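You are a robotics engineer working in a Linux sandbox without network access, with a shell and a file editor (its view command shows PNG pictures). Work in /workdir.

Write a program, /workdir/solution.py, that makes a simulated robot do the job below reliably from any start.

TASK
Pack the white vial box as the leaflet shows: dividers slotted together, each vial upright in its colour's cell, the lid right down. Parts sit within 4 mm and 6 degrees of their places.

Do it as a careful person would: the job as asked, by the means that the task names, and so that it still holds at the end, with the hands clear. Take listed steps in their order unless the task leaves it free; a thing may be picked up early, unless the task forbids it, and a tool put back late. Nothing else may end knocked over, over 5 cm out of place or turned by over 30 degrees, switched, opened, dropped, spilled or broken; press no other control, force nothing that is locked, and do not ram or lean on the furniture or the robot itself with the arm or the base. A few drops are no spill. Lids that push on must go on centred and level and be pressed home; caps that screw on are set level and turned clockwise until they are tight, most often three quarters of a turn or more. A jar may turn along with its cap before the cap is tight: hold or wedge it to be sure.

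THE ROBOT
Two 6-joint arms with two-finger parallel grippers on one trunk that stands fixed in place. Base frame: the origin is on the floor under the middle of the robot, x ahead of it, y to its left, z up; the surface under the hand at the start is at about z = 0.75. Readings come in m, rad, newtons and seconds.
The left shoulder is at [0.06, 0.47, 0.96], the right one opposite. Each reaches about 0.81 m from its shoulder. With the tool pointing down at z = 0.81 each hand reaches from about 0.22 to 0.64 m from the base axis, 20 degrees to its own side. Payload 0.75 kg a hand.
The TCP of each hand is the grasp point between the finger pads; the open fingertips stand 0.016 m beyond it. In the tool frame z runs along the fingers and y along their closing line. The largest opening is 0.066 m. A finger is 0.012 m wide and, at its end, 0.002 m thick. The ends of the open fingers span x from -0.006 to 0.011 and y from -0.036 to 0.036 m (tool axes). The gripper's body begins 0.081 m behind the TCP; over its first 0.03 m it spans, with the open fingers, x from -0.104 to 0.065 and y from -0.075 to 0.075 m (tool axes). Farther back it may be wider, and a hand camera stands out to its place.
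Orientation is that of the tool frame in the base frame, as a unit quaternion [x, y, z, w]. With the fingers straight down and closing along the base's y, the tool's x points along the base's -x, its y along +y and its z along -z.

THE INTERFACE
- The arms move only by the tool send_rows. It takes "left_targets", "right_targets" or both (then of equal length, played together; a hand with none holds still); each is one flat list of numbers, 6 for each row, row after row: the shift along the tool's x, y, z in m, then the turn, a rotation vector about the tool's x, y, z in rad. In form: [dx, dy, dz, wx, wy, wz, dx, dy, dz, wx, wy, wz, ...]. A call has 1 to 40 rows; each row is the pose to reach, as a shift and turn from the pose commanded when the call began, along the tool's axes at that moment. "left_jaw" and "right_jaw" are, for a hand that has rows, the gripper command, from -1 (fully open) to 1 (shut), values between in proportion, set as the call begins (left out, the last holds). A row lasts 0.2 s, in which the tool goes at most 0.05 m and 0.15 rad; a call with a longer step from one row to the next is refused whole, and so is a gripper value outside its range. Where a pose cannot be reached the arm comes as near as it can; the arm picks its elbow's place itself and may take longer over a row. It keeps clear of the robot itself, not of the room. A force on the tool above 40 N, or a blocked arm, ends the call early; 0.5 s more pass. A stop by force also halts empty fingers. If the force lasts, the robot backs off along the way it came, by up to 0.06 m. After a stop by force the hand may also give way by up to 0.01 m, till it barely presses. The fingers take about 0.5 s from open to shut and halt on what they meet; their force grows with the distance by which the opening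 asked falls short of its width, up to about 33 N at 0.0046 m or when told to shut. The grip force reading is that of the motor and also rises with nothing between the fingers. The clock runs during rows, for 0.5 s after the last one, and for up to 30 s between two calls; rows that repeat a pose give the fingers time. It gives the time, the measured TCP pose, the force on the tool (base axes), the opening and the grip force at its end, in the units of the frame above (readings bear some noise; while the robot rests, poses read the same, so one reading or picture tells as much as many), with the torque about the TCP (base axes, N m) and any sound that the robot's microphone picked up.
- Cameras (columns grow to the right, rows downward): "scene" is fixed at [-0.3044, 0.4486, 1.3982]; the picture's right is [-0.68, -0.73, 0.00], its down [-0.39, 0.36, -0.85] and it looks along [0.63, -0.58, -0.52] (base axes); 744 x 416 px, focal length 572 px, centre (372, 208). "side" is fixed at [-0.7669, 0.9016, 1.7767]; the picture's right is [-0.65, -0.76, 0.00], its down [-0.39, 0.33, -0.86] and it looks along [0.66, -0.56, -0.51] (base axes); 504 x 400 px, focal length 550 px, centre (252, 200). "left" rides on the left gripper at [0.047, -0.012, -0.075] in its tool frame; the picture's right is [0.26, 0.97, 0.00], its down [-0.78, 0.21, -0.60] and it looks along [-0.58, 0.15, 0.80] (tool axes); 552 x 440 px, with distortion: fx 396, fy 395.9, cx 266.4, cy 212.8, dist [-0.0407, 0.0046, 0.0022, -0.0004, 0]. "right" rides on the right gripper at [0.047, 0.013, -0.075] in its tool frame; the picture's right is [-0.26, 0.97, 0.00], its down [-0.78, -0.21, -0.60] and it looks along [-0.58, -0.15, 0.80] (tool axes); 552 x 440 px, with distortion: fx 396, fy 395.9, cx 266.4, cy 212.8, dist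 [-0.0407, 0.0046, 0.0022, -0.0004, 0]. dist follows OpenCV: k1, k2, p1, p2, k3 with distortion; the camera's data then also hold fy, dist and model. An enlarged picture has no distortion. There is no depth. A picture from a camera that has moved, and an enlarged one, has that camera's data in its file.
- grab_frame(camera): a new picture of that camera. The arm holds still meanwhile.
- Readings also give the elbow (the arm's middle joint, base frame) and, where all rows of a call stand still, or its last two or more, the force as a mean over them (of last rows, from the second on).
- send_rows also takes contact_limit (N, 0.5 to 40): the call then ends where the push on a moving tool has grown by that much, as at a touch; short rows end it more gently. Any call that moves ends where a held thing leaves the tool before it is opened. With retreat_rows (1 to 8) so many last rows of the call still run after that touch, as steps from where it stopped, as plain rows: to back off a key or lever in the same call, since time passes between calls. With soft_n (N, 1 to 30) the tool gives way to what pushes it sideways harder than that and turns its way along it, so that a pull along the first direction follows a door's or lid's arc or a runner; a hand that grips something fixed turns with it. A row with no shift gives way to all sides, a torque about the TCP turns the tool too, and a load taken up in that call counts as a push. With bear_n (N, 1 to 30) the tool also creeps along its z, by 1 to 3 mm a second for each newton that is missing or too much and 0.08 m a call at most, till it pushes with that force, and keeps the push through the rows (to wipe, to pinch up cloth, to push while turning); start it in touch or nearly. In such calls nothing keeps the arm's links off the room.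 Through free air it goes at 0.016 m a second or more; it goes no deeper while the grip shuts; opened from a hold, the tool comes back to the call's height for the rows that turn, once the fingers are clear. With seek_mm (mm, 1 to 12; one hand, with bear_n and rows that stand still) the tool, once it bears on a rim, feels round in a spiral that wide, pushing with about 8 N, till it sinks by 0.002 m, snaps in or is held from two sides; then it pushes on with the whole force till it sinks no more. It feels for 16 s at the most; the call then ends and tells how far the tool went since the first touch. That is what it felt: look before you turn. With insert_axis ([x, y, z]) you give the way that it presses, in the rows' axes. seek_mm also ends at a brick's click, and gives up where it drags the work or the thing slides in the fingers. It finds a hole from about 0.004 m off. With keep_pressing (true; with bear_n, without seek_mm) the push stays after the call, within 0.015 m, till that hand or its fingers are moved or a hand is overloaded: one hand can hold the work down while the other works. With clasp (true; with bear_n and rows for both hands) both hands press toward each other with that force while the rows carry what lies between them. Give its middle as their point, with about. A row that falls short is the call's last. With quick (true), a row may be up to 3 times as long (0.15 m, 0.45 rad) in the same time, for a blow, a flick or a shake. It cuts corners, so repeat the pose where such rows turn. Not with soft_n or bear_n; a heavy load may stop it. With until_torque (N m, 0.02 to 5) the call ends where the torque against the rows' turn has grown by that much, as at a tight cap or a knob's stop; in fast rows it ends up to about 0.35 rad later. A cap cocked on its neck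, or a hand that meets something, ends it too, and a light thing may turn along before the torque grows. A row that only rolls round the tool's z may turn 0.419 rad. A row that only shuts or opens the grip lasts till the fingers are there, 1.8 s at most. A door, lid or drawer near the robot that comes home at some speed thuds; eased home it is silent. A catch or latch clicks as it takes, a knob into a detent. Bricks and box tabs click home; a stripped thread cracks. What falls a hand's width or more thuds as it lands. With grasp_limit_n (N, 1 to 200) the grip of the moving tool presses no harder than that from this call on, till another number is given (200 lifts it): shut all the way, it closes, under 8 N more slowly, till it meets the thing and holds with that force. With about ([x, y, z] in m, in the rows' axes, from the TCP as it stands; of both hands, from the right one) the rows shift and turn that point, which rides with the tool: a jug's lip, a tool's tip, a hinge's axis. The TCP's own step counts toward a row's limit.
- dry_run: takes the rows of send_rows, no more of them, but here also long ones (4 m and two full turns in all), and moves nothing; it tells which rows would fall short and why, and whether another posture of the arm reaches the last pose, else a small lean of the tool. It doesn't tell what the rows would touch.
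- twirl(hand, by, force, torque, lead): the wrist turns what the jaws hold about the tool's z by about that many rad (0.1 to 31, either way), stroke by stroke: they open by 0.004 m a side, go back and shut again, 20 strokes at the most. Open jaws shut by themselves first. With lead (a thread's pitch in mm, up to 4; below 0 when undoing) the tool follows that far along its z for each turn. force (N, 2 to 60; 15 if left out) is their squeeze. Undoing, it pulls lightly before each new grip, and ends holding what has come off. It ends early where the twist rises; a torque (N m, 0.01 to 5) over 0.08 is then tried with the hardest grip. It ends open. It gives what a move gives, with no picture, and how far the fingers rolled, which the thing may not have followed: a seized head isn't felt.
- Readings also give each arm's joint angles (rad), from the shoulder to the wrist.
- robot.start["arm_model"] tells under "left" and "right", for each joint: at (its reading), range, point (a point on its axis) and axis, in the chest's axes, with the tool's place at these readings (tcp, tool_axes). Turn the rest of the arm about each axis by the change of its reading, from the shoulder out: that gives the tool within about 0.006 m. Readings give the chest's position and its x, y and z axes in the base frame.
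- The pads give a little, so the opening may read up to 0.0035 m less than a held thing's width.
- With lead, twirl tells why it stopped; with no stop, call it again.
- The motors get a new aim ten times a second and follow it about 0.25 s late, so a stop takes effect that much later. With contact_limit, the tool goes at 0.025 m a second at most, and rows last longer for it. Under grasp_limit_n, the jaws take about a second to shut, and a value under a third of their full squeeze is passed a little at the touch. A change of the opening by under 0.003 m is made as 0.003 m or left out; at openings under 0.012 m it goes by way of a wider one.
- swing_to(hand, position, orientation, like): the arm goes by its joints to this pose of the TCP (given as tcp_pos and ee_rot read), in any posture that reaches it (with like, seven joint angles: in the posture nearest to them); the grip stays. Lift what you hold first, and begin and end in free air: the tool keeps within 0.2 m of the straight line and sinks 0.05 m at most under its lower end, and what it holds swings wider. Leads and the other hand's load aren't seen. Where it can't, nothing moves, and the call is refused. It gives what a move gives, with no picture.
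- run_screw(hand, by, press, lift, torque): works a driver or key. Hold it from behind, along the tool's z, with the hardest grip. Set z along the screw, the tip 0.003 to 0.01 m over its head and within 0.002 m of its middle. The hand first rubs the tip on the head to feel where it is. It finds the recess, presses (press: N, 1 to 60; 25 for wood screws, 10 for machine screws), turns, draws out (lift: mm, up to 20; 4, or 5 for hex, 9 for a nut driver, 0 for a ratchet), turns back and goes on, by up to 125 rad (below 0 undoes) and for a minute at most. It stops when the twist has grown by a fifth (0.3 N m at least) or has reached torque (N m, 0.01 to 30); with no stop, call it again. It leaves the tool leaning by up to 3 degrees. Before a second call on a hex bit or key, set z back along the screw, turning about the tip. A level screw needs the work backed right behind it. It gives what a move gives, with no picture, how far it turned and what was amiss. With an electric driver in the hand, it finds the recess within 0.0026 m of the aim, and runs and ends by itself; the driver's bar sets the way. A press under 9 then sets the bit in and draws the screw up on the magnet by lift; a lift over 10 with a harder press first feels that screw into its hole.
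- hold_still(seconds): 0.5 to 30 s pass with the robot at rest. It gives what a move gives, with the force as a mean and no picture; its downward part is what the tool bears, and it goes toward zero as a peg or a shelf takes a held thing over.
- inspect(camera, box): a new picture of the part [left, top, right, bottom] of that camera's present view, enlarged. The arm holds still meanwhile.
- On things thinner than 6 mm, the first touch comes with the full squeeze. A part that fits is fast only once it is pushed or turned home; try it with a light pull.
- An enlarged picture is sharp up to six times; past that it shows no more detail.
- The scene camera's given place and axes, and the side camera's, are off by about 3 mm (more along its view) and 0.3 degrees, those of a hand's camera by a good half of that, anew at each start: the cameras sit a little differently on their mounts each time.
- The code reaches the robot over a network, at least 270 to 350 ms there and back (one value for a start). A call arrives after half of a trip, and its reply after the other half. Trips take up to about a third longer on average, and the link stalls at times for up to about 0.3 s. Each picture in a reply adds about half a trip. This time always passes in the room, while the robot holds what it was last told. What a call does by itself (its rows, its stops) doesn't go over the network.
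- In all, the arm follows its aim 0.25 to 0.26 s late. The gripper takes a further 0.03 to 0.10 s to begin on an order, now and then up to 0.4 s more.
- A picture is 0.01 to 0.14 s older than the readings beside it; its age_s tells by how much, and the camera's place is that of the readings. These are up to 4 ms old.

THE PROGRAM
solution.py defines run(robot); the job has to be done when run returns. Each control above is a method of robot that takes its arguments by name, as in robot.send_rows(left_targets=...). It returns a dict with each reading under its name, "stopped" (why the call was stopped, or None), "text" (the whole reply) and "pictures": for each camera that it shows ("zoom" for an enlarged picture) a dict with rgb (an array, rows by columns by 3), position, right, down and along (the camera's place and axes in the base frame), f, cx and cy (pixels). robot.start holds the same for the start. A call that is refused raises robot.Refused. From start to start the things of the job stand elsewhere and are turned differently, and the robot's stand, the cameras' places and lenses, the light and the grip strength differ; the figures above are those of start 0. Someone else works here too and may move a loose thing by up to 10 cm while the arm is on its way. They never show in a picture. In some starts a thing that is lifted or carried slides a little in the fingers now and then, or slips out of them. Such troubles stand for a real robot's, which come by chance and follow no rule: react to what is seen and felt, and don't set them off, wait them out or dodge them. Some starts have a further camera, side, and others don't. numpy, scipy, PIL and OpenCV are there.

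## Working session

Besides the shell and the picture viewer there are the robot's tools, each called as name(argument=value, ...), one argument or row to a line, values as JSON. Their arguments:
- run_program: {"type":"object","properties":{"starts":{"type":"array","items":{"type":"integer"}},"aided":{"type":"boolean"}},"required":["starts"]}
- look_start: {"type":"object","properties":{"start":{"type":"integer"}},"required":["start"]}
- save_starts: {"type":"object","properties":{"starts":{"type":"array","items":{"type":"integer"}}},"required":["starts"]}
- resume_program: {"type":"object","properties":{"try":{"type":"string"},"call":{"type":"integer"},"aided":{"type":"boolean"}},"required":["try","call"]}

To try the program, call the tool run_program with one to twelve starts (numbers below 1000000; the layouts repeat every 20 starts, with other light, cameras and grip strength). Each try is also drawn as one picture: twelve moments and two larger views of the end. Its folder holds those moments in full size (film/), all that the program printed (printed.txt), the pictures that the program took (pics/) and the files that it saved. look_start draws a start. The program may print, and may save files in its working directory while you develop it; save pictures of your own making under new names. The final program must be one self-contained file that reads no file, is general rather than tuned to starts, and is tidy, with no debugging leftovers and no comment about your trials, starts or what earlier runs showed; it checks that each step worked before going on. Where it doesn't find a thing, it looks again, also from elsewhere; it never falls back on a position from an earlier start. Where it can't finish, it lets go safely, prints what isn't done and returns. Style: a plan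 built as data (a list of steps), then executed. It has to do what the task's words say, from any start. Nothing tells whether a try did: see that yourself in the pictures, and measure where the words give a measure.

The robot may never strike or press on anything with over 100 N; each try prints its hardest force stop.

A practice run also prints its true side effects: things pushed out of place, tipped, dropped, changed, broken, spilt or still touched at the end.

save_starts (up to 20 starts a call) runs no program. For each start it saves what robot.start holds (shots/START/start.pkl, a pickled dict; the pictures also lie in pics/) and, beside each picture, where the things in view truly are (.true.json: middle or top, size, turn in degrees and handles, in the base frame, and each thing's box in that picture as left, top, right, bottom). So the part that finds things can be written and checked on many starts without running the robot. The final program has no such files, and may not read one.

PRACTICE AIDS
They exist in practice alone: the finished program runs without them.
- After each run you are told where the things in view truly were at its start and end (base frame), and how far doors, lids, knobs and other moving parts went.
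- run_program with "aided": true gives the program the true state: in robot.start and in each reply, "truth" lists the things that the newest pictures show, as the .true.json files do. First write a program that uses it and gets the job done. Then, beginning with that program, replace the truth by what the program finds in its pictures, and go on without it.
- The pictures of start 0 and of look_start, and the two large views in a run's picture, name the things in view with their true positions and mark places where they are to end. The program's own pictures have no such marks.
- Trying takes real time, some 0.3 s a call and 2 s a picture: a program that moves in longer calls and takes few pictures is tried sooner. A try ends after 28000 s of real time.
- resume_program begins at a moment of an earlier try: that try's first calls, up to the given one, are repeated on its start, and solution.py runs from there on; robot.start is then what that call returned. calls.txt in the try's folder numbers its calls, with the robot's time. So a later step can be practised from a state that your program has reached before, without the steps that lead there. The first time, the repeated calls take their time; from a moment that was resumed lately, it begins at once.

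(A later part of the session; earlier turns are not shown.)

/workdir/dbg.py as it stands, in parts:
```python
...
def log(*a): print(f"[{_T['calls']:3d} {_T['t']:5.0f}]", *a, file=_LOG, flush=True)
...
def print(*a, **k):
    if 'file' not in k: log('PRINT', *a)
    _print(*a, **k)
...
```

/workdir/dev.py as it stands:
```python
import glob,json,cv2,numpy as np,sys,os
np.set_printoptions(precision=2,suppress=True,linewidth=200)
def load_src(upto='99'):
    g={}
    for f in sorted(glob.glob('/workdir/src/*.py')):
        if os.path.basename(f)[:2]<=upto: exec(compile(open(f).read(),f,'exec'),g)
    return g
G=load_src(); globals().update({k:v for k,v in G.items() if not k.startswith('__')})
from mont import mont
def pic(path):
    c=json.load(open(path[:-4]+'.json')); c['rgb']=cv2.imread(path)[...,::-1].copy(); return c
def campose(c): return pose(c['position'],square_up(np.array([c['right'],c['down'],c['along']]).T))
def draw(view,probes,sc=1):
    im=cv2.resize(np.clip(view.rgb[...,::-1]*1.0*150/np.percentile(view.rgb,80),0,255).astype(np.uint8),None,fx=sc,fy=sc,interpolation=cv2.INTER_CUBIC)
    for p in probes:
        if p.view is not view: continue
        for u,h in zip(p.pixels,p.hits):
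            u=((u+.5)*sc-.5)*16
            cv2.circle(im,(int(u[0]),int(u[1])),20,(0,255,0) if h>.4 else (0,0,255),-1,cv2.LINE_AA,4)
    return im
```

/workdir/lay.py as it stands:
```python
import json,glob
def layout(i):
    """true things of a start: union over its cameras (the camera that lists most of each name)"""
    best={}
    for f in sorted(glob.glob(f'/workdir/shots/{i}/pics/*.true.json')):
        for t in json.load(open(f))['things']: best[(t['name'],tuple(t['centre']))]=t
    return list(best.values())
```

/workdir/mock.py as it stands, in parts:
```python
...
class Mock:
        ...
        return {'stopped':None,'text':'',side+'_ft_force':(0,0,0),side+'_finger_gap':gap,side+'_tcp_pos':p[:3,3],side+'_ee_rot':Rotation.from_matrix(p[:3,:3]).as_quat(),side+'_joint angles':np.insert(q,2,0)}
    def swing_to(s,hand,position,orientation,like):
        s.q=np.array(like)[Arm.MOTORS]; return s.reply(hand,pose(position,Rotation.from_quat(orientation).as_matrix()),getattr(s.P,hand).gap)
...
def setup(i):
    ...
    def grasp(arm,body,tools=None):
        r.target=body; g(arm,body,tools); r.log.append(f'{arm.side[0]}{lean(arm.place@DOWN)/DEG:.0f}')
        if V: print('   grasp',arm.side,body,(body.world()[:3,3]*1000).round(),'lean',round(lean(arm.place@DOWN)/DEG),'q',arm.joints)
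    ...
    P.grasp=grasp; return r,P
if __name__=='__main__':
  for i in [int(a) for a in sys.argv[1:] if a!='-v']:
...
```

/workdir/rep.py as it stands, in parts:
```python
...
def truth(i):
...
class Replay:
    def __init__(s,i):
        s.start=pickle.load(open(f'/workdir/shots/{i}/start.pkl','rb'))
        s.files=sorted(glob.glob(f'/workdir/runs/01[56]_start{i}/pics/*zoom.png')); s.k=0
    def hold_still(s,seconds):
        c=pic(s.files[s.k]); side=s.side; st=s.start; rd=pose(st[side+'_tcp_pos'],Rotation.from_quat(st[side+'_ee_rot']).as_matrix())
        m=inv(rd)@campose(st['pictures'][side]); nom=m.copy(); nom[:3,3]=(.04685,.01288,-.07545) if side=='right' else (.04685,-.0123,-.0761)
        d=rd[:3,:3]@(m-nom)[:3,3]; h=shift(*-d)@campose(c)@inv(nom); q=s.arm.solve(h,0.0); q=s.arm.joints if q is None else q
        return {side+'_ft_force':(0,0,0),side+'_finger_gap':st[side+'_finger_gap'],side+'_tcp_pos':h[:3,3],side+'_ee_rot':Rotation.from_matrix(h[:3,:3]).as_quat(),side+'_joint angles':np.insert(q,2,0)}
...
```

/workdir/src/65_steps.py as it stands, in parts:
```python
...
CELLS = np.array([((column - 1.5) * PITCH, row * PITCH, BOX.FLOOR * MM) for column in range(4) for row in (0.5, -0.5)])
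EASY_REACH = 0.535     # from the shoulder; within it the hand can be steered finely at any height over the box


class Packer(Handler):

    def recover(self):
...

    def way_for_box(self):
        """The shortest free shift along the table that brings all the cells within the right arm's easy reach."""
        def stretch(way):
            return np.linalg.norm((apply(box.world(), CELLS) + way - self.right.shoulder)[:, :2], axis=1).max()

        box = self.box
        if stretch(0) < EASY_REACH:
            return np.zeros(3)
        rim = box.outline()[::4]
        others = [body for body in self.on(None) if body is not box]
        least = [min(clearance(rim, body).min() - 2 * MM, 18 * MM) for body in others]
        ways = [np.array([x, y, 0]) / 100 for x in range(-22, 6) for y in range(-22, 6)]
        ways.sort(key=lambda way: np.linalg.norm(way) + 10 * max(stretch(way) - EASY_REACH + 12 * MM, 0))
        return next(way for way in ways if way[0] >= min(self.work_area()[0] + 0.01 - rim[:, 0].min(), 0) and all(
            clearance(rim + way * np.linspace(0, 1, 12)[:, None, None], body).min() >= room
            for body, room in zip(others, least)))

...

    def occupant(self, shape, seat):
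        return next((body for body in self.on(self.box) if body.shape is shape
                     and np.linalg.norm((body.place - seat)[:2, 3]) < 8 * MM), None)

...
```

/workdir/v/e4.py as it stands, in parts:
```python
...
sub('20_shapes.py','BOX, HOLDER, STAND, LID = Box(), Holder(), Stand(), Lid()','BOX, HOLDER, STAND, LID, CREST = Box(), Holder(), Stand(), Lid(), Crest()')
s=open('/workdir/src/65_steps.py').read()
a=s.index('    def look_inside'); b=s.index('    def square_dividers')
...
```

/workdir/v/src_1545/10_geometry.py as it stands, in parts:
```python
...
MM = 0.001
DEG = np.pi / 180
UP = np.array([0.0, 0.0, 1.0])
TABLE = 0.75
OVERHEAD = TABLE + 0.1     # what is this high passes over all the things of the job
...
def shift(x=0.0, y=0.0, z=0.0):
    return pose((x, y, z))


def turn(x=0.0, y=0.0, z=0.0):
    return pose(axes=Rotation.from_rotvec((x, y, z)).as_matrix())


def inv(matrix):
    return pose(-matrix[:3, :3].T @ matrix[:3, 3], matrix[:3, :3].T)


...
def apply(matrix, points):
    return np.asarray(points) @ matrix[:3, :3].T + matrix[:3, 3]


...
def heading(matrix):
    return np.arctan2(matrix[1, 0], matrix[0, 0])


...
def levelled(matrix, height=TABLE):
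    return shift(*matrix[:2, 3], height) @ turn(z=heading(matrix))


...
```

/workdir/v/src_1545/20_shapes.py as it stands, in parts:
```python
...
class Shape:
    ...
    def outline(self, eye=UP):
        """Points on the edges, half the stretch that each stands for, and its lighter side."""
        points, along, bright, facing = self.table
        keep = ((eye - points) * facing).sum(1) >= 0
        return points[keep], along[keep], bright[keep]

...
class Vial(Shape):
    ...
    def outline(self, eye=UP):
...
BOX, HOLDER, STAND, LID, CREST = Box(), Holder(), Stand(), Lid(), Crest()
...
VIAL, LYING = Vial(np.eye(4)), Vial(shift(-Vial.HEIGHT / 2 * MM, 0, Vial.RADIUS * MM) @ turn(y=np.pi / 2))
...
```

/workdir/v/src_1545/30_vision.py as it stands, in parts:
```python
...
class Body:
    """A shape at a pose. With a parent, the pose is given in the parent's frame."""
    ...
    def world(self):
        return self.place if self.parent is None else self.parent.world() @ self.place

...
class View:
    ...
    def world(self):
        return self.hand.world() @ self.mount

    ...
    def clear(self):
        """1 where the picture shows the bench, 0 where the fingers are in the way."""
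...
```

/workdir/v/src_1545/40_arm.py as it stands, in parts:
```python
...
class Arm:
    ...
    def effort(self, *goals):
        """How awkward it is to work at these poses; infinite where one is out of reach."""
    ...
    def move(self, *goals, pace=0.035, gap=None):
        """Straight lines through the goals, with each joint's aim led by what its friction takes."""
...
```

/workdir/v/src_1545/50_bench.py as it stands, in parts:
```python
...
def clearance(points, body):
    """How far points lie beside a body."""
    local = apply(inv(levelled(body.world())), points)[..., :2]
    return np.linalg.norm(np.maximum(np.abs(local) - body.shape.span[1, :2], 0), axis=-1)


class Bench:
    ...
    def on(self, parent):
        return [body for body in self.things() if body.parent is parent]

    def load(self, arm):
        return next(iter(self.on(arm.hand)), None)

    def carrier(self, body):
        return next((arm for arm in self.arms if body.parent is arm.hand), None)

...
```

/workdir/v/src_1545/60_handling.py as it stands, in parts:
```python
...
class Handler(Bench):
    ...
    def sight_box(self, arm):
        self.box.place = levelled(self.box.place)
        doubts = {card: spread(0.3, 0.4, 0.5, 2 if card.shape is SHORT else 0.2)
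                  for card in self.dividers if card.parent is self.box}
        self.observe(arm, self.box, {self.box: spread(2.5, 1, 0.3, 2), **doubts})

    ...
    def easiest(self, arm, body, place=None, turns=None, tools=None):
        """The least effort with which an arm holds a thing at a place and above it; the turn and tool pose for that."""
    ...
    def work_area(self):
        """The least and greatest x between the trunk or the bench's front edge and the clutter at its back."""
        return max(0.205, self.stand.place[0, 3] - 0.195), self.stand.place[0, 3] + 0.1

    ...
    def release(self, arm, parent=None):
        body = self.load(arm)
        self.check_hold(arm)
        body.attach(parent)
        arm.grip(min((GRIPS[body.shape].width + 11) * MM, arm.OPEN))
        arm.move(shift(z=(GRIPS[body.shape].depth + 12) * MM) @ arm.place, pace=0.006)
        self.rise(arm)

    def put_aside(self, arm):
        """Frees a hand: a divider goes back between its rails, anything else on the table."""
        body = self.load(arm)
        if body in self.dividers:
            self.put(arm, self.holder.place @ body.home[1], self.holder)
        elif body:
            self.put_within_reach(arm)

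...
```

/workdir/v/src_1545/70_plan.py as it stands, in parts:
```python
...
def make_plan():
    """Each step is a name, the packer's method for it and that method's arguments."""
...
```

```bash
cd /workdir && cat > mockf.py <<'E'
# planning fuzz: shifted layouts, lying vials at random yaw. usage: mockf.py seeds
import mock, sys, time
from mock import *
_truth=mock.truth
def case(seed):
    rng=np.random.default_rng(seed); i=seed%20; T=_truth(i); s=T['stand'][:2,3]
    to=np.array([rng.choice([.34,.39,.44]),rng.choice([.04,.09,.14,.19,.24])]); d=np.r_[to-s,0]
    for k in ('box','stand','holder','lid','long'): T[k]=shift(*d)@T[k]
    T['vials']=[(n,c+d) for n,c in T['vials']]
    T['lid']=T['lid']@turn(z=0)
    return i,T,to,rng
for seed in [int(a) for a in sys.argv[1:] if a!='-v']:
    i,T,to,rng=case(seed); mock.truth=lambda i:T
    r,P=setup(i); note=''
    loose=[v for v in P.vials if v.shape is VIAL and v.place[2,3]<.752]
    if loose and rng.random()<.45:
        v=loose[rng.integers(len(loose))]
        for _ in range(30):
            place=levelled(v.place)@turn(z=rng.uniform(0,6.28)); pts=apply(place,LYING.outline()[0])
            if pts[:,0].min()>.203 and all(clearance(pts,b).min()>8*MM for b in P.on(None) if b is not v):
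                v.shape,v.place=LYING,place; note=f'LY {v.colour} {(place[:2,3]*1000).round()} {heading(place)/DEG:.0f}'; break
    t=time.time(); out=[]; b0=P.box.place.copy()
    for name,action,args in make_plan()[5:]:
        r.step=name; r.log=[]
        if V: print(name)
        for attempt in range(4):
            for a in P.arms: a.whim=.3*max(attempt-1,0)
            try:
                P.astray.clear(); action(P,*args); break
            except Trouble as e: r.log.append(f'[{name}: {e}]')
        else: out.append('FAIL '+'>'.join(r.log)); break
        out.append('>'.join(x for x in r.log if not x.startswith('eye')))
    print(seed,to,note,f'{time.time()-t:.0f}s',r.calls,'box',((P.box.place-b0)[:2,3]*1000).round(),' '.join(out),{k:round(float(v),1) for k,v in r.worst.items()},set(r.notes) or '',flush=True)
E
export OMP_NUM_THREADS=1 OPENBLAS_NUM_THREADS=1; (python3 mockf.py $(seq 100 129) > v/mf1.txt 2>&1 &) ; (python3 mockf.py $(seq 130 159) > v/mf2.txt 2>&1 &); sleep 570; cat v/mf1.txt v/mf2.txt
```

```text
100 [0.44 0.24]  1s 3 box [0. 0.] FAIL [draw the box near: the box is out of the right hand's reach]>[draw the box near: the box is out of the right hand's reach]>[draw the box near: the box is out of the right hand's reach]>[draw the box near: the box is out of the right hand's reach] {} 
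101 [0.34 0.24] LY green [272. -25.] -78 18s 326 box [-38. -14.] r0 r0 r0 r0 r0 l0>r0 l0>r0 l0>r0 l0>r0 l0>r0 FAIL [green vial 2: the green vial is out of the left hand's reach]>[green vial 2: the green vial is out of the left hand's reach]>[green vial 2: the green vial is out of the left hand's reach]>[green vial 2: the green vial is out of the left hand's reach] {} 
102 [0.39 0.04]  29s 426 box [-6. -5.]  r0 r0 r0 r0 r12>r0 l0>r0 r0 l0>r0 r0 l0>r0 l0>r0 r24>r0  r0  {} 
103 [0.39 0.09] LY green [374. 272.] -50 56s 450 box [-9. -2.]  r0 r0 r0 r0 l0>r0 l0>r0 r0 l0>r0 r0 l0>l45>r0 l0>r0 l0>r0  r0  {('green vial 2', 'the blue vial'): -1.8} 
104 [0.44 0.24]  25s 485 box [-151.  -59.] r24 r0 r0 r0 r0 l0>r0 l0>r0 l0>r0 l0>r0 l0>r0 l0>r0 l0>r0 l0>r0  r0  {} 
105 [0.34 0.19]  30s 463 box [-39. -33.] r0 r0 r0 r0 r0 l0>r0 l0>r0 r0 l0>r0 l0>r0 l0>r0 l0>r0 l0>r0  r0  {} 
106 [0.39 0.24] LY green [402.  93.] 167 30s 523 box [-117.  -45.] r12 r0 r0 r0 r0 l0>r0 l0>r0 l0>r0 l0>r0 l0>r0 l0>l45>r0 l0>r0 l0>r0  r24>r0  {} 
107 [0.34 0.19]  32s 481 box [-18. -34.] r0 r0 r0 r0 r0 l0>r0 l0>r0 l0>r0 l0>r0 r12>r0 l0>r0 l0>r0 l0>r0  r0  {} 
108 [0.34 0.24]  34s 484 box [-130.  -22.] r0 r0 r0 r0 r0 l0>r0 l0>r0>(see 19) l0>r0 l0>r0 l0>r0 l0>r0 l0>r0 l0>r0  r0  {} 
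109 [0.39 0.14]  32s 463 box [-20.  -8.] r0 r0 r0 r0 r0 l0>r0 l0>r0 l0>r0 l0>r0 r0 l0>r0 l0>r0 l0>r0  r0  {} 
110 [0.39 0.24]  31s 483 box [-121.  -59.] r12 r0 r0 r0 r0 l0>r0 l0>r0 l0>r0 l0>r0 l0>r0 l0>r0 l0>r0 l0>r0  r0  {} 
111 [0.39 0.04] LY green [425. 240.] -123 35s 484 box [-9. -2.]  r0 r0 r0 r0 r12>r0 l0>r0 r12>r0 l0>r0 r0 l0>l45>r0 l0>r0 r24>r0  r24>r0  {} 
112 [0.34 0.04]  31s 425 box [-9. -2.]  r0 r0 r0 r0 r12>r0 l0>r0 r0 l0>r0 l0>r0 r0 l0>r0 r12>r0  r0  {} 
113 [0.34 0.04] LY green [ 267. -192.] 52 51s 465 box [-8. -4.]  r0 r0 r0 r0 r12>r0 l0>r0 r0 l0>r0 l0>r0 r0>r45>r0 l0>r0 r24>r0  r0  {('green vial 2', 'the box'): 0.0, ('green vial 2', 'the blue vial'): -0.1} 
114 [0.34 0.19] LY green [295. -55.] -107 19s 326 box [ -9. -53.] r0 r0 r0 r0 r0 l0>r0 l0>r0 l0>r0 l0>r0 l0>r0 FAIL [green vial 2: the green vial is out of the left hand's reach]>[green vial 2: the green vial is out of the left hand's reach]>[green vial 2: the green vial is out of the left hand's reach]>[green vial 2: the green vial is out of the left hand's reach] {} 
115 [0.39 0.19]  32s 483 box [-46. -26.] r0 r0 r0 r0 r0 l0>r0 l0>r0 l0>r0 l0>r0 l0>r0 l0>r0 l0>r0 l0>r0  r0>(see 17)  {} 
116 [0.34 0.04]  29s 424 box [-6. -5.]  r0 r0 r0 r0 r12>r0 l0>r0 r0 l0>r0 r0 l0>r0 l0>r0 r12>r0  r0  {} 
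117 [0.34 0.24] LY green [309. 105.] -175 35s 504 box [-89. -53.] r0 r0 r0 r0 r0 l0>r0 l0>r0 l0>r0 l0>r0 l0>r0 l0>l45>r0 l0>r0 l0>r0  r0  {} 
130 [0.44 0.14]  35s 481 box [-60. -49.] r0 r0 r0 r0 r0 l0>r0 l0>r0 l0>r0 l24>r0 l0>r0 r24>r0 l0>r0 l0>r0  r0  {} 
131 [0.39 0.19]  31s 484 box [-49. -52.] r0 r0 r0 r0 r0 l0>r0 l0>r0 l0>r0 l0>r0 l0>r0 l0>r0 l0>r0 l0>r0  r0  {} 
132 [0.44 0.04]  29s 446 box [-8. -2.]  r0 r0 r0 r0 r24>r0 l24>r0 r12>r0 l0>r0 r0 l12>r0>(see 9) l0>r0 l24>r0  r0  {} 
133 [0.39 0.24]  20s 463 box [-38. -64.] r12 r0 r0 r0 r0 l0>r0 l0>r0 l0>r0 l0>r0 r0 l0>r0 l0>r0 l0>r0  r0  {} 
134 [0.44 0.24]  3s 73 box [-13. -63.] r24 r0 r0 FAIL r0>[short divider 2: the box is out of reach]>[short divider 2: the box is out of reach]>[short divider 2: the box is out of reach]>[short divider 2: the box is out of reach] {} 
135 [0.39 0.14]  30s 471 box [-5. -6.]  r0 r0 r0 r0 l0>r0 l0>r0 l0>r0 l0>r0 l0>r0 l0>r0 l0>r0 l0>r0  r0>(see 17)  {} 
136 [0.44 0.04] LY green [ 329. -185.] 134 35s 487 box [-6. -5.]  r0 r0 r0 r0 r24>r0 l24>r0 l0>r0 r24>r0 r0>r45>r0 l0>r0 l0>r0 l24>r0  r0  {} 
137 [0.39 0.24] LY green [359. 105.] 154 35s 506 box [-159.  -43.] r12 r0 r0 r0 r0 l0>r0 l0>r0 l0>r0 l0>r0 l0>r0 l0>l45>r0 l0>r0 l0>r0  r0  {} 
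138 [0.39 0.14]  36s 482 box [-39. -32.] r0 r0 r0 r0 r0 l0>r0 l0>r0 l0>r0 l0>r0 l0>r0 r12>r0 l0>r0 l0>r0  r0  {} 
139 [0.39 0.14]  38s 504 box [  3. -64.] r0 r0 r0 r0 r0 l0>r0 l0>r0 l0>r0 l0>r0 r0>r45>r0 l0>r0 l0>r0 l0>r0  r0>(see 15)  {} 
140 [0.39 0.19]  32s 462 box [-46. -46.] r0 r0 r0 r0 r0 l0>r0 l0>r0 l0>r0 l0>r0 r0 l0>r0 l0>r0 l0>r0  r0>(see 13)  {} 
141 [0.39 0.19]  31s 463 box [-37. -14.] r0 r0 r0 r0 r0 l0>r0 l0>r0 l0>r0 l0>r0 r0 l0>r0 l0>r0 l0>r0  r0  {} 
142 [0.34 0.04]  31s 425 box [-6. -5.]  r0 r0 r0 r0 r12>r0 l0>r0 r0 l0>r0 r0 l0>r0 l0>r0 r12>r0  r0  {} 
143 [0.44 0.14]  36s 498 box [-69. -52.] r0 r0 r0 r0 r0 l0>r0 l0>r0 r12>r0 l0>r0 l0>r0 r12>r0 l0>r0 l0>r0  r24>r0  {('lid', 'the blue vial'): -1.9} 
144 [0.34 0.19] LY green [350. 366.] 33 58s 503 box [-41. -19.] r0 r0 r0 r0 r0 l0>r0 l0>r0 r12>r0 l0>r0 l0>r0 l0>l45>r0 l0>r0 l0>r0  r0  {} 
145 [0.39 0.19] LY yellow [301.  13.] -47 56s 504 box [-59. -43.] r0 r0 r0 r0 r0 l0>r0 l0>r0 r0>r45>r0 l0>r0 l0>r0 l0>r0 l0>r0 l0>r0  r0  {} 
```

```bash
cd /workdir && sleep 420; tail -n +19 v/mf1.txt; tail -n +17 v/mf2.txt; python3 - <<'E'
from rep import *
for i in range(20):
    T=truth(i); s=T['stand'][:2,3]
    B={n:Body(sh,T[n]) for sh,n in ((BOX,'box'),(STAND,'stand'),(HOLDER,'holder'),(LID,'lid'))}
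    loose=[c for n,c in T['vials'] if c[2]<.791]
    print(i,'holder',((T['holder'][:2,3]-s)*1000).round(),round(heading(T['holder'])/DEG),'lid in holder',((inv(T['holder'])@T['lid'])[:2,3]*1000).round(),round(T['lidtilt']),'box-holder',round(clearance(B['box'].outline(),B['holder']).min()*1000),'lid-box',round(clearance(B['lid'].outline(),B['box']).min()*1000),
      'loose',[[round(float(clearance(c,B[k]))*1000) for k in ('box','stand','holder')] for c in loose])
E
```

```text
118 [0.39 0.24]  32s 486 box [-140.  -62.] r12 r0 r0 r0 r0 l0>r0 l0>r0 l0>r0 l0>r0 l0>r0 l0>r0 l0>r0 l0>r0  r0  {} 
119 [0.39 0.24]  9s 142 box [  2. -64.] r24 r0 r0 r0 r0 FAIL l0>r0>[red vial 1: the box is out of reach]>[red vial 1: the box is out of reach]>[red vial 1: the box is out of reach]>[red vial 1: the box is out of reach] {} 
120 [0.34 0.24] LY green [216. -27.] 90 20s 326 box [-56. -56.] r0 r0 r0 r0 r0 l0>r0 l0>r0 l0>r0 l0>r0 l0>r0 FAIL [green vial 2: the green vial is out of the left hand's reach]>[green vial 2: the green vial is out of the left hand's reach]>[green vial 2: the green vial is out of the left hand's reach]>[green vial 2: the green vial is out of the left hand's reach] {} 
121 [0.34 0.19] LY green [272. -75.] -63 18s 326 box [-28. -14.] r0 r0 r0 r0 r0 l0>r0 l0>r0 l0>r0 l0>r0 l0>r0 FAIL [green vial 2: the green vial is out of the left hand's reach]>[green vial 2: the green vial is out of the left hand's reach]>[green vial 2: the green vial is out of the left hand's reach]>[green vial 2: the green vial is out of the left hand's reach] {} 
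122 [0.44 0.24] LY green [316.  83.] 75 34s 507 box [-167.  -45.] r24 r0 r0 r0 r0 l0>r0 l0>r0 l0>r0 l0>r0 l0>l45>r0 l0>r0 l0>r0 l0>r0  r0  {} 
123 [0.34 0.19] LY green [324. 372.] 66 50s 482 box [-50. -32.] r0 r0 r0 r0 r0 l0>r0 l0>r0 r0 l0>r0 r12>r0 l0>l45>r0 l0>r0 l0>r0  r0  {} 
124 [0.44 0.19]  33s 482 box [-100.  -49.] r12 r0 r0 r0 r0 l0>r0 l0>r0 l0>r0 r24>r0 l0>r0 l0>r0 l0>r0 l0>r0  r0  {} 
125 [0.39 0.24]  31s 485 box [-140.  -52.] r12 r0 r0 r0 r0 l0>r0 l0>r0 l0>r0 l0>r0 l0>r0 l0>r0 l0>r0 l0>r0  r0  {} 
126 [0.34 0.04]  29s 425 box [-6. -5.]  r0 r0 r0 r0 r12>r0 l0>r0 r0 l0>r0 r0 l0>r0 l0>r0 r12>r0  r0  {} 
127 [0.39 0.04] LY green [ 313. -100.] 108 36s 483 box [-7. -5.]  r0 r0 r0 r0 r12>r0 l0>r0 l0>r0 r12>r0 r0>r45>r0 l0>r0 l0>r0 r24>r0  r0  {('green vial 1', 'the red vial'): -5.4, ('green vial 1', 'the box'): -0.2} 
128 [0.44 0.19]  28s 485 box [-139.  -22.] r12 r0 r0 r0 r0 l0>r0 l0>r0>(see 19) l0>r0 l24>r0 l0>r0 l0>r0 l0>r0 l0>r0  r0  {} 
129 [0.39 0.09] LY green [272. -98.] -37 37s 491 box [-10.   1.]  r0 r0 r0 r0 l0>r0 l0>r0 l0>r0 r24>r0 l0>r0 r0>r45>r0 l0>r0 l0>r0  r0  {('green vial 2', 'the box'): -2.9} 
146 [0.44 0.24] LY green [335. 296.] 122 34s 526 box [-157.  -55.] r24 r0 r0 r0 r0 l0>r0 l0>r0 l0>r0 l0>r0 l0>l45>r0 l0>r0 l0>r0 l0>r0  r24>r0  {} 
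147 [0.34 0.24]  28s 484 box [-78. -44.] r0 r0 r0 r0 r0 l0>r0 l0>r0 l0>r0 l0>r0 l0>r0 l0>r0 l0>r0 l0>r0  r0  {} 
148 [0.34 0.19]  29s 483 box [-39. -22.] r0 r0 r0 r0 r0 l0>r0 l0>r0 l0>r0 l0>r0 l0>r0 l0>r0 l0>r0 l0>r0  r0  {} 
149 [0.34 0.04] LY green [ 222. -148.] 80 44s 448 box [-10.   1.]  r0 r0 r0 r0 r0 l0>r0 r0 l0>r0 l0>r0 r0>r45>r0 l0>r0 r12>r0  r0  {} 
150 [0.39 0.04]  30s 466 box [-10.   0.]  r0 r0 r0 r0 r12>r0 l0>r0 r12>r0 l0>r0 r0 l0>r0 l0>r0 r24>r0  r24>r0  {} 
151 [0.44 0.14] LY green [475. 340.] -112 38s 501 box [-59. -42.] r0 r0 r0 r0 r0 l0>r0 l0>r0 l0>r0 l24>r0 r24>r0 l0>l45>r0 l0>r0 l0>r0  r0  {} 
152 [0.44 0.09] LY green [ 285. -128.] -166 37s 502 box [-29. -22.] r0 r0 r0 r0 r0 l0>r0 l0>r0 l0>r0 r24>r0 r0>r45>r0 l0>r0 l0>r0 l24>r0  r0  {} 
153 [0.44 0.24]  8s 142 box [-38. -64.] r24 r0 r0 r0 r0 FAIL l0>r0>[red vial 1: the box is out of reach]>[red vial 1: the box is out of reach]>[red vial 1: the box is out of reach]>[red vial 1: the box is out of reach] {} 
154 [0.34 0.14]  32s 450 box [-9. -3.]  r0 r0 r0 r0 l0>r0 l0>r0 l0>r0 l0>r0 r0 l0>r0 l0>r0 l0>r0  r0  {} 
155 [0.34 0.09]  33s 467 box [-5. -6.]  r0 r0 r0 r0 l0>r0 l0>r0 l0>r0 r12>r0 r12>r0 l0>r0 l0>r0 l0>r0  r0  {} 
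156 [0.44 0.04] LY green [448. 181.] 26 31s 469 box [-6. -5.]  r0 r0 r0 r0 r24>r0 l24>r0 l0>r0 r24>r0 r0 l0>l45>r0 l0>r0 l24>r0  r0  {} 
157 [0.34 0.09]  29s 448 box [-8. -3.]  r0 r0 r0 r0 l0>r0 l0>r0 l0>r0 r24>r0 r0 l0>r0 l0>r0 l0>r0  r0  {} 
158 [0.39 0.24]  26s 486 box [-140.  -62.] r12 r0 r0 r0 r0 l0>r0 l0>r0 l0>r0 l0>r0 l0>r0 l0>r0 l0>r0 l0>r0  r0  {} 
159 [0.44 0.24]  2s 49 box [ 11. -63.] r24 r0 FAIL r0>[short divider 1: the box is out of reach]>[short divider 1: the box is out of reach]>[short divider 1: the box is out of reach]>[short divider 1: the box is out of reach] {} 
0 holder [ -26. -484.] -87 lid in holder [-23.  92.] 0 box-holder 72 lid-box 94 loose [[114, 179, 122]]
1 holder [  -8. -480.] -69 lid in holder [-14. 103.] 0 box-holder 25 lid-box 55 loose [[63, 165, 122]]
2 holder [  -9. -478.] -93 lid in holder [-14.  99.] 0 box-holder 58 lid-box 97 loose [[86, 13, 266], [122, 86, 216]]
3 holder [ -17. -479.] -96 lid in holder [-95. 158.] 0 box-holder 94 lid-box 85 loose [[60, 61, 212], [112, 51, 242], [351, 82, 557]]
4 holder [  -6. -484.] -84 lid in holder [-9. 89.] 0 box-holder 64 lid-box 92 loose [[60, 50, 235], [362, 76, 555]]
5 holder [ -15. -468.] -82 lid in holder [-45. 126.] 4 box-holder 58 lid-box 67 loose [[88, 82, 199]]
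6 holder [   2. -475.] -86 lid in holder [ 44. 114.] 4 box-holder 55 lid-box 154 loose [[51, 47, 227], [278, 45, 437]]
7 holder [ -23. -476.] -86 lid in holder [-37.  86.] 0 box-holder 60 lid-box 85 loose [[90, 43, 239]]
8 holder [ -35. -483.] -114 lid in holder [-2. 98.] 0 box-holder 75 lid-box 147 loose [[56, 36, 242]]
9 holder [  -2. -481.] -88 lid in holder [-22. 124.] 4 box-holder 42 lid-box 84 loose [[140, 105, 196]]
10 holder [   8. -478.] -85 lid in holder [  3. 116.] 4 box-holder 70 lid-box 155 loose [[89, 31, 252], [290, 14, 488]]
11 holder [ -19. -488.] -98 lid in holder [-85. 115.] 3 box-holder 83 lid-box 87 loose [[75, 16, 271], [391, 100, 589]]
12 holder [   2. -475.] -92 lid in holder [  9. 139.] 4 box-holder 64 lid-box 133 loose [[63, 31, 245], [155, 151, 162]]
13 holder [ -13. -481.] -84 lid in holder [ 45. 125.] 5 box-holder 84 lid-box 168 loose [[67, 133, 154]]
14 holder [ -17. -485.] -90 lid in holder [  4. 126.] 4 box-holder 87 lid-box 133 loose [[44, 145, 140], [296, 14, 499]]
15 holder [ -13. -472.] -94 lid in holder [-43. 102.] 0 box-holder 43 lid-box 72 loose []
16 holder [ -25. -481.] -97 lid in holder [ 35. 124.] 5 box-holder 56 lid-box 154 loose [[95, 135, 144], [344, 41, 521]]
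17 holder [ -29. -485.] -104 lid in holder [ 28. 130.] 5 box-holder 88 lid-box 184 loose [[54, 35, 239]]
18 holder [ -22. -465.] -85 lid in holder [-22.  92.] 0 box-holder 68 lid-box 105 loose [[49, 38, 228], [315, 43, 500]]
19 holder [ -24. -474.] -95 lid in holder [-45. 106.] 8 box-holder 77 lid-box 89 loose [[41, 134, 138], [291, 12, 486]]
```

```bash
cd /workdir && python3 - <<'E'
from rep import *
import json,glob
ims=[]
for i in range(20):
    L=layout(i); lf=[t for t in L if 'leaflet' in t['name']]
    T=truth(i); c=np.array(lf[0]['centre']) if lf else T['stand'][:3,3]+(0.25,0,0.133)
    st=pickle.load(open(f'shots/{i}/start.pkl','rb')); p=st['pictures']['scene']
    d=c-p['position']; z=d@p['along']; u=p['f']*(d@p['right'])/z+p['cx']; v=p['f']*(d@p['down'])/z+p['cy']
    im=np.asarray(p['rgb'])[...,::-1]; im=cv2.getRectSubPix(np.ascontiguousarray(im),(160,130),(float(u),float(v)))
    im=cv2.resize(im,None,fx=2,fy=2,interpolation=cv2.INTER_CUBIC); cv2.putText(im,str(i),(4,20),0,.7,(0,0,255),2); ims.append(im)
cv2.imwrite('v/leaf20.png',np.vstack([np.hstack(ims[k:k+5]) for k in range(0,20,5)]))
E
```

```text
(no output)
```

View /workdir/v/leaf20.png

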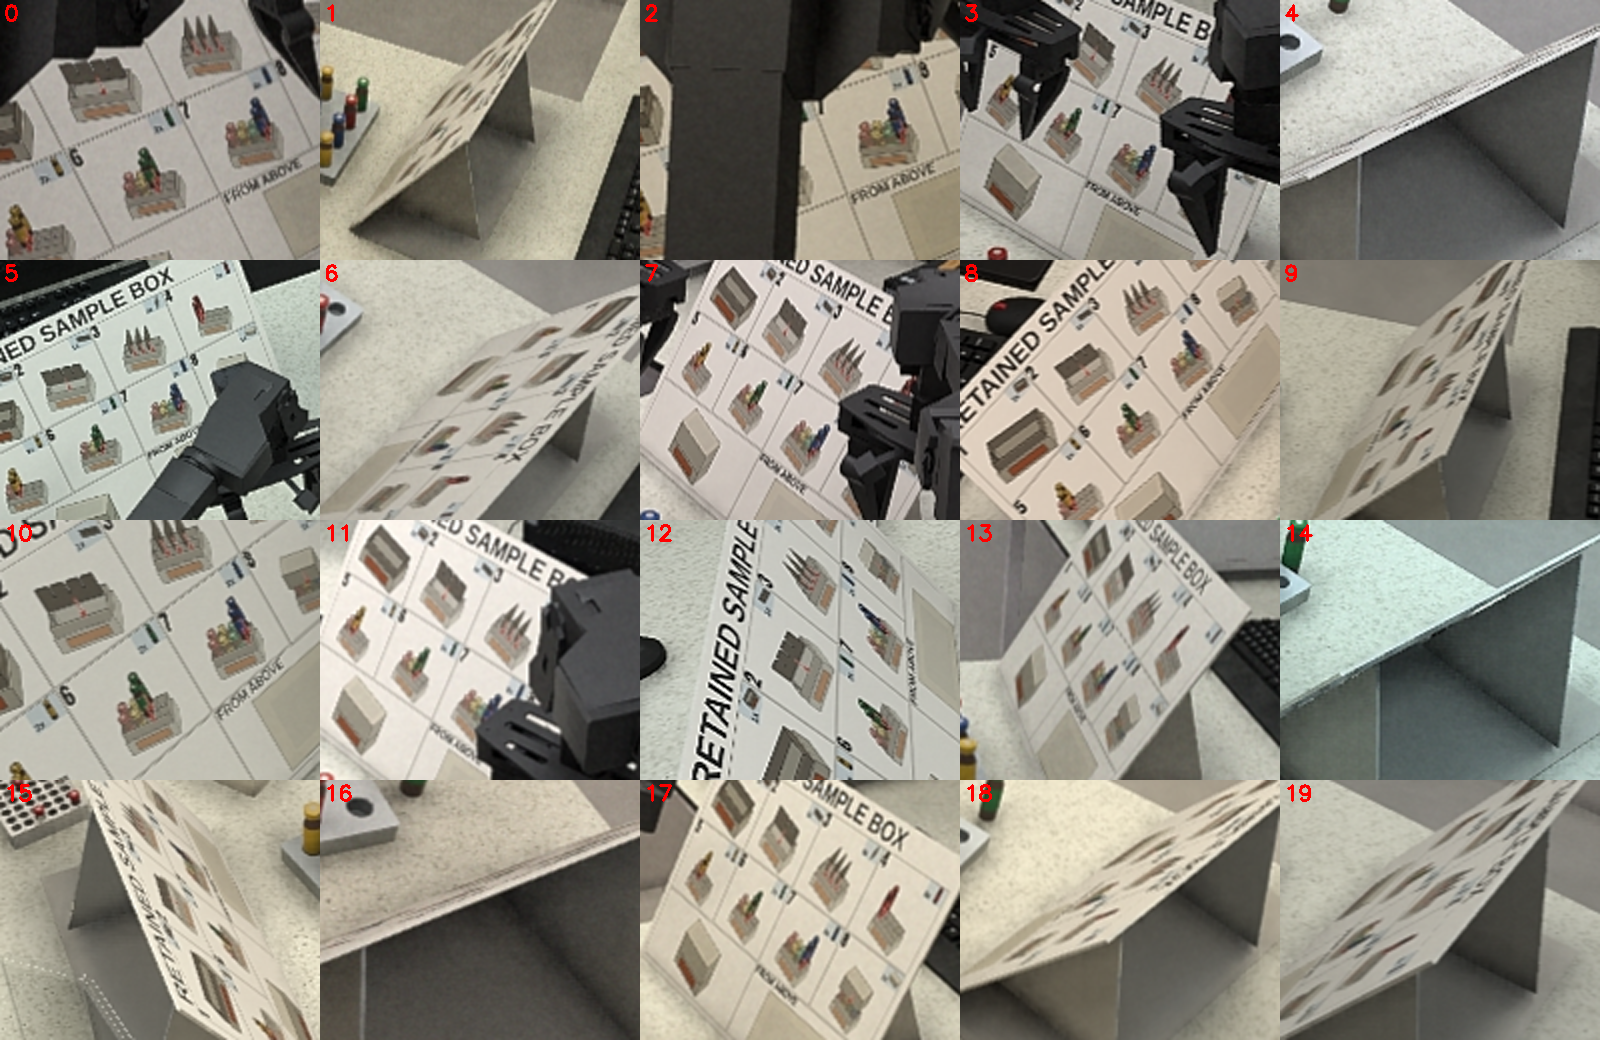

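```bash
cd /workdir && cp -r src v/src_1830 && cat > v/edit4.py <<'E'
import re
s=open('/workdir/src/65_steps.py').read()
a=s.index('    def way_for_box(self):'); b=s.index('    def occupant(self')
s=s[:a]+'''    def awkwardness(self, way=0):
        """How badly the box stands after a shift: beyond the right arm's easy reach, or close beside a lying vial."""
        stretch = np.linalg.norm((apply(self.box.world(), CELLS) + way - self.right.shoulder)[:, :2], axis=1).max()
        crowded = any(clearance(apply(vial.place, FINGER_ROOM) - way, self.box).min() == 0
                      for vial in self.on(None) if vial.shape is LYING)
        return 10 * max(stretch - EASY_REACH + 12 * MM, 0) + 0.4 * crowded

    def way_for_box(self):
        """The best shift for the box, and how high it has to be lifted for it."""
        def free(way, lift):
            path = rim + way * (np.linspace(0, 1, 12)[:, None, None] if lift == GRAZING else 1)
            return (way[0] >= min(self.work_area()[0] + 0.01 - rim[:, 0].min(), 0)
                    and all(clearance(path, body).min() >= room for body, room in zip(others, least))
                    and (not arm or not way.any() or arm.effort(shift(*way + lift * UP) @ arm.place) < np.inf))

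        rim, arm = self.box.outline()[::4], self.carrier(self.box)
        others = [body for body in self.on(None) if body is not self.box]
        least = [min(clearance(rim, body).min() - 2 * MM, 18 * MM) for body in others]
        ways = [np.array([x, y, 0]) / 100 for x in range(-22, 9) for y in range(-22, 9)]
        costs = [np.linalg.norm(way) + self.awkwardness(way) for way in ways]
        options = [(cost + lift, way, lift) for cost, way in zip(costs, ways) for lift in (GRAZING, OVERHEAD - TABLE)]
        return next((way, lift) for _, way, lift in sorted(options, key=lambda option: option[0]) if free(way, lift))

    def draw_box_near(self):
        """Moves the box to where the right hand works well; the left one begins if the right cannot take it."""
        box = self.box
        for _ in self.arms:
            arm = self.carrier(box)
            if arm is None:
                if self.awkwardness() < 0.12 or np.linalg.norm(self.way_for_box()[0]) < 12 * MM:
                    return
                arm = self.right if self.easiest(self.right, box)[0] < np.inf else self.left
                self.put_aside(arm)
                self.grasp(arm, box)
            (way, lift), start = self.way_for_box(), levelled(box.world()) @ inv(box.place)
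            arm.move(*(shift(*step) @ start for step in (lift * UP, way + lift * UP, way + GRAZING * UP)), pace=0.008)
            arm.move(shift(*way - 2 * MM * UP) @ start, pace=0.002)
            self.release(arm)
            self.sight_box(arm)

'''+s[b:]
s=s.replace('''at any height over the box
''','''at any height over the box
FINGER_ROOM = np.array(list(itertools.product((-30, 0, 30), (-60, -35, 35, 60), [0]))) * MM    # beside a lying vial
GRAZING = 5 * MM       # how high the box is lifted to shift it along the table
''')
open('/workdir/src/65_steps.py','w').write(s)
E
python3 v/edit4.py && python3 build.py && awk 'length>120' src/*.py; export OMP_NUM_THREADS=1 OPENBLAS_NUM_THREADS=1; (python3 mockf.py 100 101 114 119 120 > v/mf1.txt 2>&1 &) ; python3 mockf.py 121 134 153 159 133 > v/mf2.txt 2>&1; sleep 15; cat v/mf1.txt v/mf2.txt
```

```text
100 [0.44 0.24]  21s 465 box [-66. -56.] l24 r0 r0 r0 r0 l0>r0 l0>r0 l0>r0 l0>r0 r0 l0>r0 l0>r0 l0>r0  r0>(see 13)  {} 
101 [0.34 0.24] LY green [272. -25.] -78 4s 130 box [-8. -4.]  r0 r0 r0 r0 FAIL l0>r0>[red vial 1: the box is out of reach]>[red vial 1: the box is out of reach]>[red vial 1: the box is out of reach]>[red vial 1: the box is out of reach] {} 
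114 [0.34 0.19] LY green [295. -55.] -107 21s 502 box [ 11. -63.] r0 r0 r0 r0 r0 l0>r0 l0>r0 l0>r0 l0>r0 r0>r45>r0 l0>r0 l0>r0 l0>r0  r0  {} 
119 [0.39 0.24]  35s 506 box [-169.  -44.] r24 r0 r0 r0 r0 l0>r0 l0>r0 l0>r0 l0>r0 r0>r45>r0 l0>r0 l0>r0 l0>r0  r0>(see 15)  {} 
120 [0.34 0.24] LY green [216. -27.] 90 39s 505 box [-46. -56.] r0 r0 r0 r0 r0 l0>r0 l0>r0 l0>r0 l0>r0 l0>r0 r0>r45>r0 l0>r0 l0>r0  r0  {} 
121 [0.34 0.19] LY green [272. -75.] -63 25s 491 box [-7. -4.]  r0 r0 r0 r0 l0>r0 l0>r0 l0>r0 l0>r0 l0>r0 r0>r45>r0 l0>r0 l0>r0  r0  {('green vial 2', 'the yellow vial'): -2.2} 
134 [0.44 0.24]  21s 484 box [-169.  -62.] r24 r0 r0 r0 r0 l0>r0 l0>r0>(see 18) l0>r0 l0>r0 l0>r0 r12>r0 l0>r0 l0>r0  r0  {} 
153 [0.44 0.24]  19s 483 box [-169.  -73.] r24 r0 r0 r0 r0 l0>r0 l0>r0 l0>r0 l0>r0 r12>r0 l0>r0 l0>r0 l0>r0  r0  {} 
159 [0.44 0.24]  42s 544 box [-178.  -54.] r24 r0 r0 r0 r0 l0>r0 l0>r0 l0>r0 l0>r12>r0 l0>r0 r12>r45>r0 l0>r12>r0 l0>r0  r0>(see 15)  {} {'table 3'}
133 [0.39 0.24]  30s 465 box [-169.  -43.] r12 r0 r0 r0 r0 l0>r0 l0>r0 l0>r0 l0>r0 r0 l0>r0 l0>r0 l0>r0  r0  {} 
```

```bash
cd /workdir && cat > mockg.py <<'E'
# planning fuzz on generated layouts. usage: mockg.py seeds   (seeds >= 1000 have a lying vial)
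import mock, sys, time
from mock import *
def generate(seed):
    rng=np.random.default_rng(seed); N=rng.normal
    s=np.array([rng.choice([.34,.39,.44],p=[.5,.35,.15]),rng.choice([-.01,.04,.09,.14,.19,.24,.29],p=[.02,.1,.16,.26,.26,.18,.02])])
    at=lambda x,y,yaw,z=.75: shift(s[0]+x*MM,s[1]+y*MM,z)@turn(z=yaw*DEG)
    while True:
        T=dict(stand=at(0,0,-90),box=at(N(29,3),rng.uniform(-275,-228),rng.uniform(-115,-65)),holder=at(N(-15,12),N(-478,6),N(-90,11)))
        T['lid']=T['holder']@shift(rng.uniform(-.095,.05),rng.uniform(.085,.15),.004)@turn(z=rng.uniform(0,6.28))
        B={n:Body(sh,T[n]) for sh,n in ((BOX,'box'),(STAND,'stand'),(HOLDER,'holder'),(LID,'lid'))}
        local=apply(inv(T['holder']),B['lid'].outline())
        if clearance(B['box'].outline(),B['holder']).min()>.02 and local[:,1].min()>.02 and clearance(B['lid'].outline(),B['box']).min()>.03 and B['lid'].outline()[:,0].max()<s[0]+.2: break
    holes=[('red',32,25),('red',-32,-25),('yellow',-32,75),('yellow',32,-75),('green',-32,-75),('green',32,75),('blue',32,-25),('blue',-32,25)]
    p=np.array([.02,.02,.03,.3,.8,.45,.02,.02]); loose=rng.random(8)<p; lying=rng.choice(8,p=p/p.sum()) if seed>=1000 else -1
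    vials=[]; obst=[B['box'],B['stand'],B['holder']]
    for k,(n,x,y) in enumerate(holes):
        v=Body(VIAL,at(x,y,0,.754),colour=n)
        while loose[k] or k==lying:
            r,a=rng.uniform(40,215),rng.uniform(0,6.28); X,Y=x+r*np.cos(a),y+r*np.sin(a)
            v=Body(LYING if k==lying else VIAL,at(X,Y,rng.uniform(0,360)),colour=n); pts=v.outline()
            if -160<X<36 and -270<Y<205 and pts[:,0].min()>.204 and all(clearance(pts,b).min()>1.5*MM for b in obst): obst.append(v); break
        vials.append(v)
    T['vials']=[]
    return s,T,vials
def build(seed):
    s,T,vials=generate(seed); mock.truth=lambda i:T
    r,P=setup(seed%20); P.vials=vials
    return s,r,P
if __name__=='__main__':
  for seed in [int(a) for a in sys.argv[1:] if a!='-v']:
    s,r,P=build(seed)
    note=' '.join(f'LY {v.colour} {((v.place[:2,3]-s)*1000).round()} {heading(v.place)/DEG:.0f}' for v in P.vials if v.shape is LYING)
    t=time.time(); out=[]; b0=P.box.place.copy()
    for name,action,args in make_plan()[5:]:
        r.step=name; r.log=[]
        if V: print(name)
        for attempt in range(4):
            for a in P.arms: a.whim=.3*max(attempt-1,0)
            try:
                P.astray.clear()
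                if attempt: P.recover()
                action(P,*args); break
            except Trouble as e: r.log.append(f'[{name}: {e}]')
        else: out.append('FAIL '+'>'.join(dict.fromkeys(r.log))); break
        out.append('>'.join(x for x in r.log if not x.startswith('eye')))
    reach=np.linalg.norm((apply(P.box.world(),CELLS)-P.right.shoulder)[:,:2],axis=1).max()
    print(seed,s,note,f'{time.time()-t:.0f}s','box',((P.box.place-b0)[:2,3]*1000).round(),f'{reach:.3f}',' '.join(out).replace('l0>r0','.').replace('r0',','),{k:round(float(v),1) for k,v in r.worst.items()} or '',set(r.notes) or '',flush=True)
E
export OMP_NUM_THREADS=1 OPENBLAS_NUM_THREADS=1; (python3 mockg.py $(seq 0 39) > v/mg1.txt 2>&1 &) ; (python3 mockg.py $(seq 1000 1039) > v/mg2.txt 2>&1 &); sleep 575; cat v/mg1.txt v/mg2.txt | wc -l
```

```text
28
```

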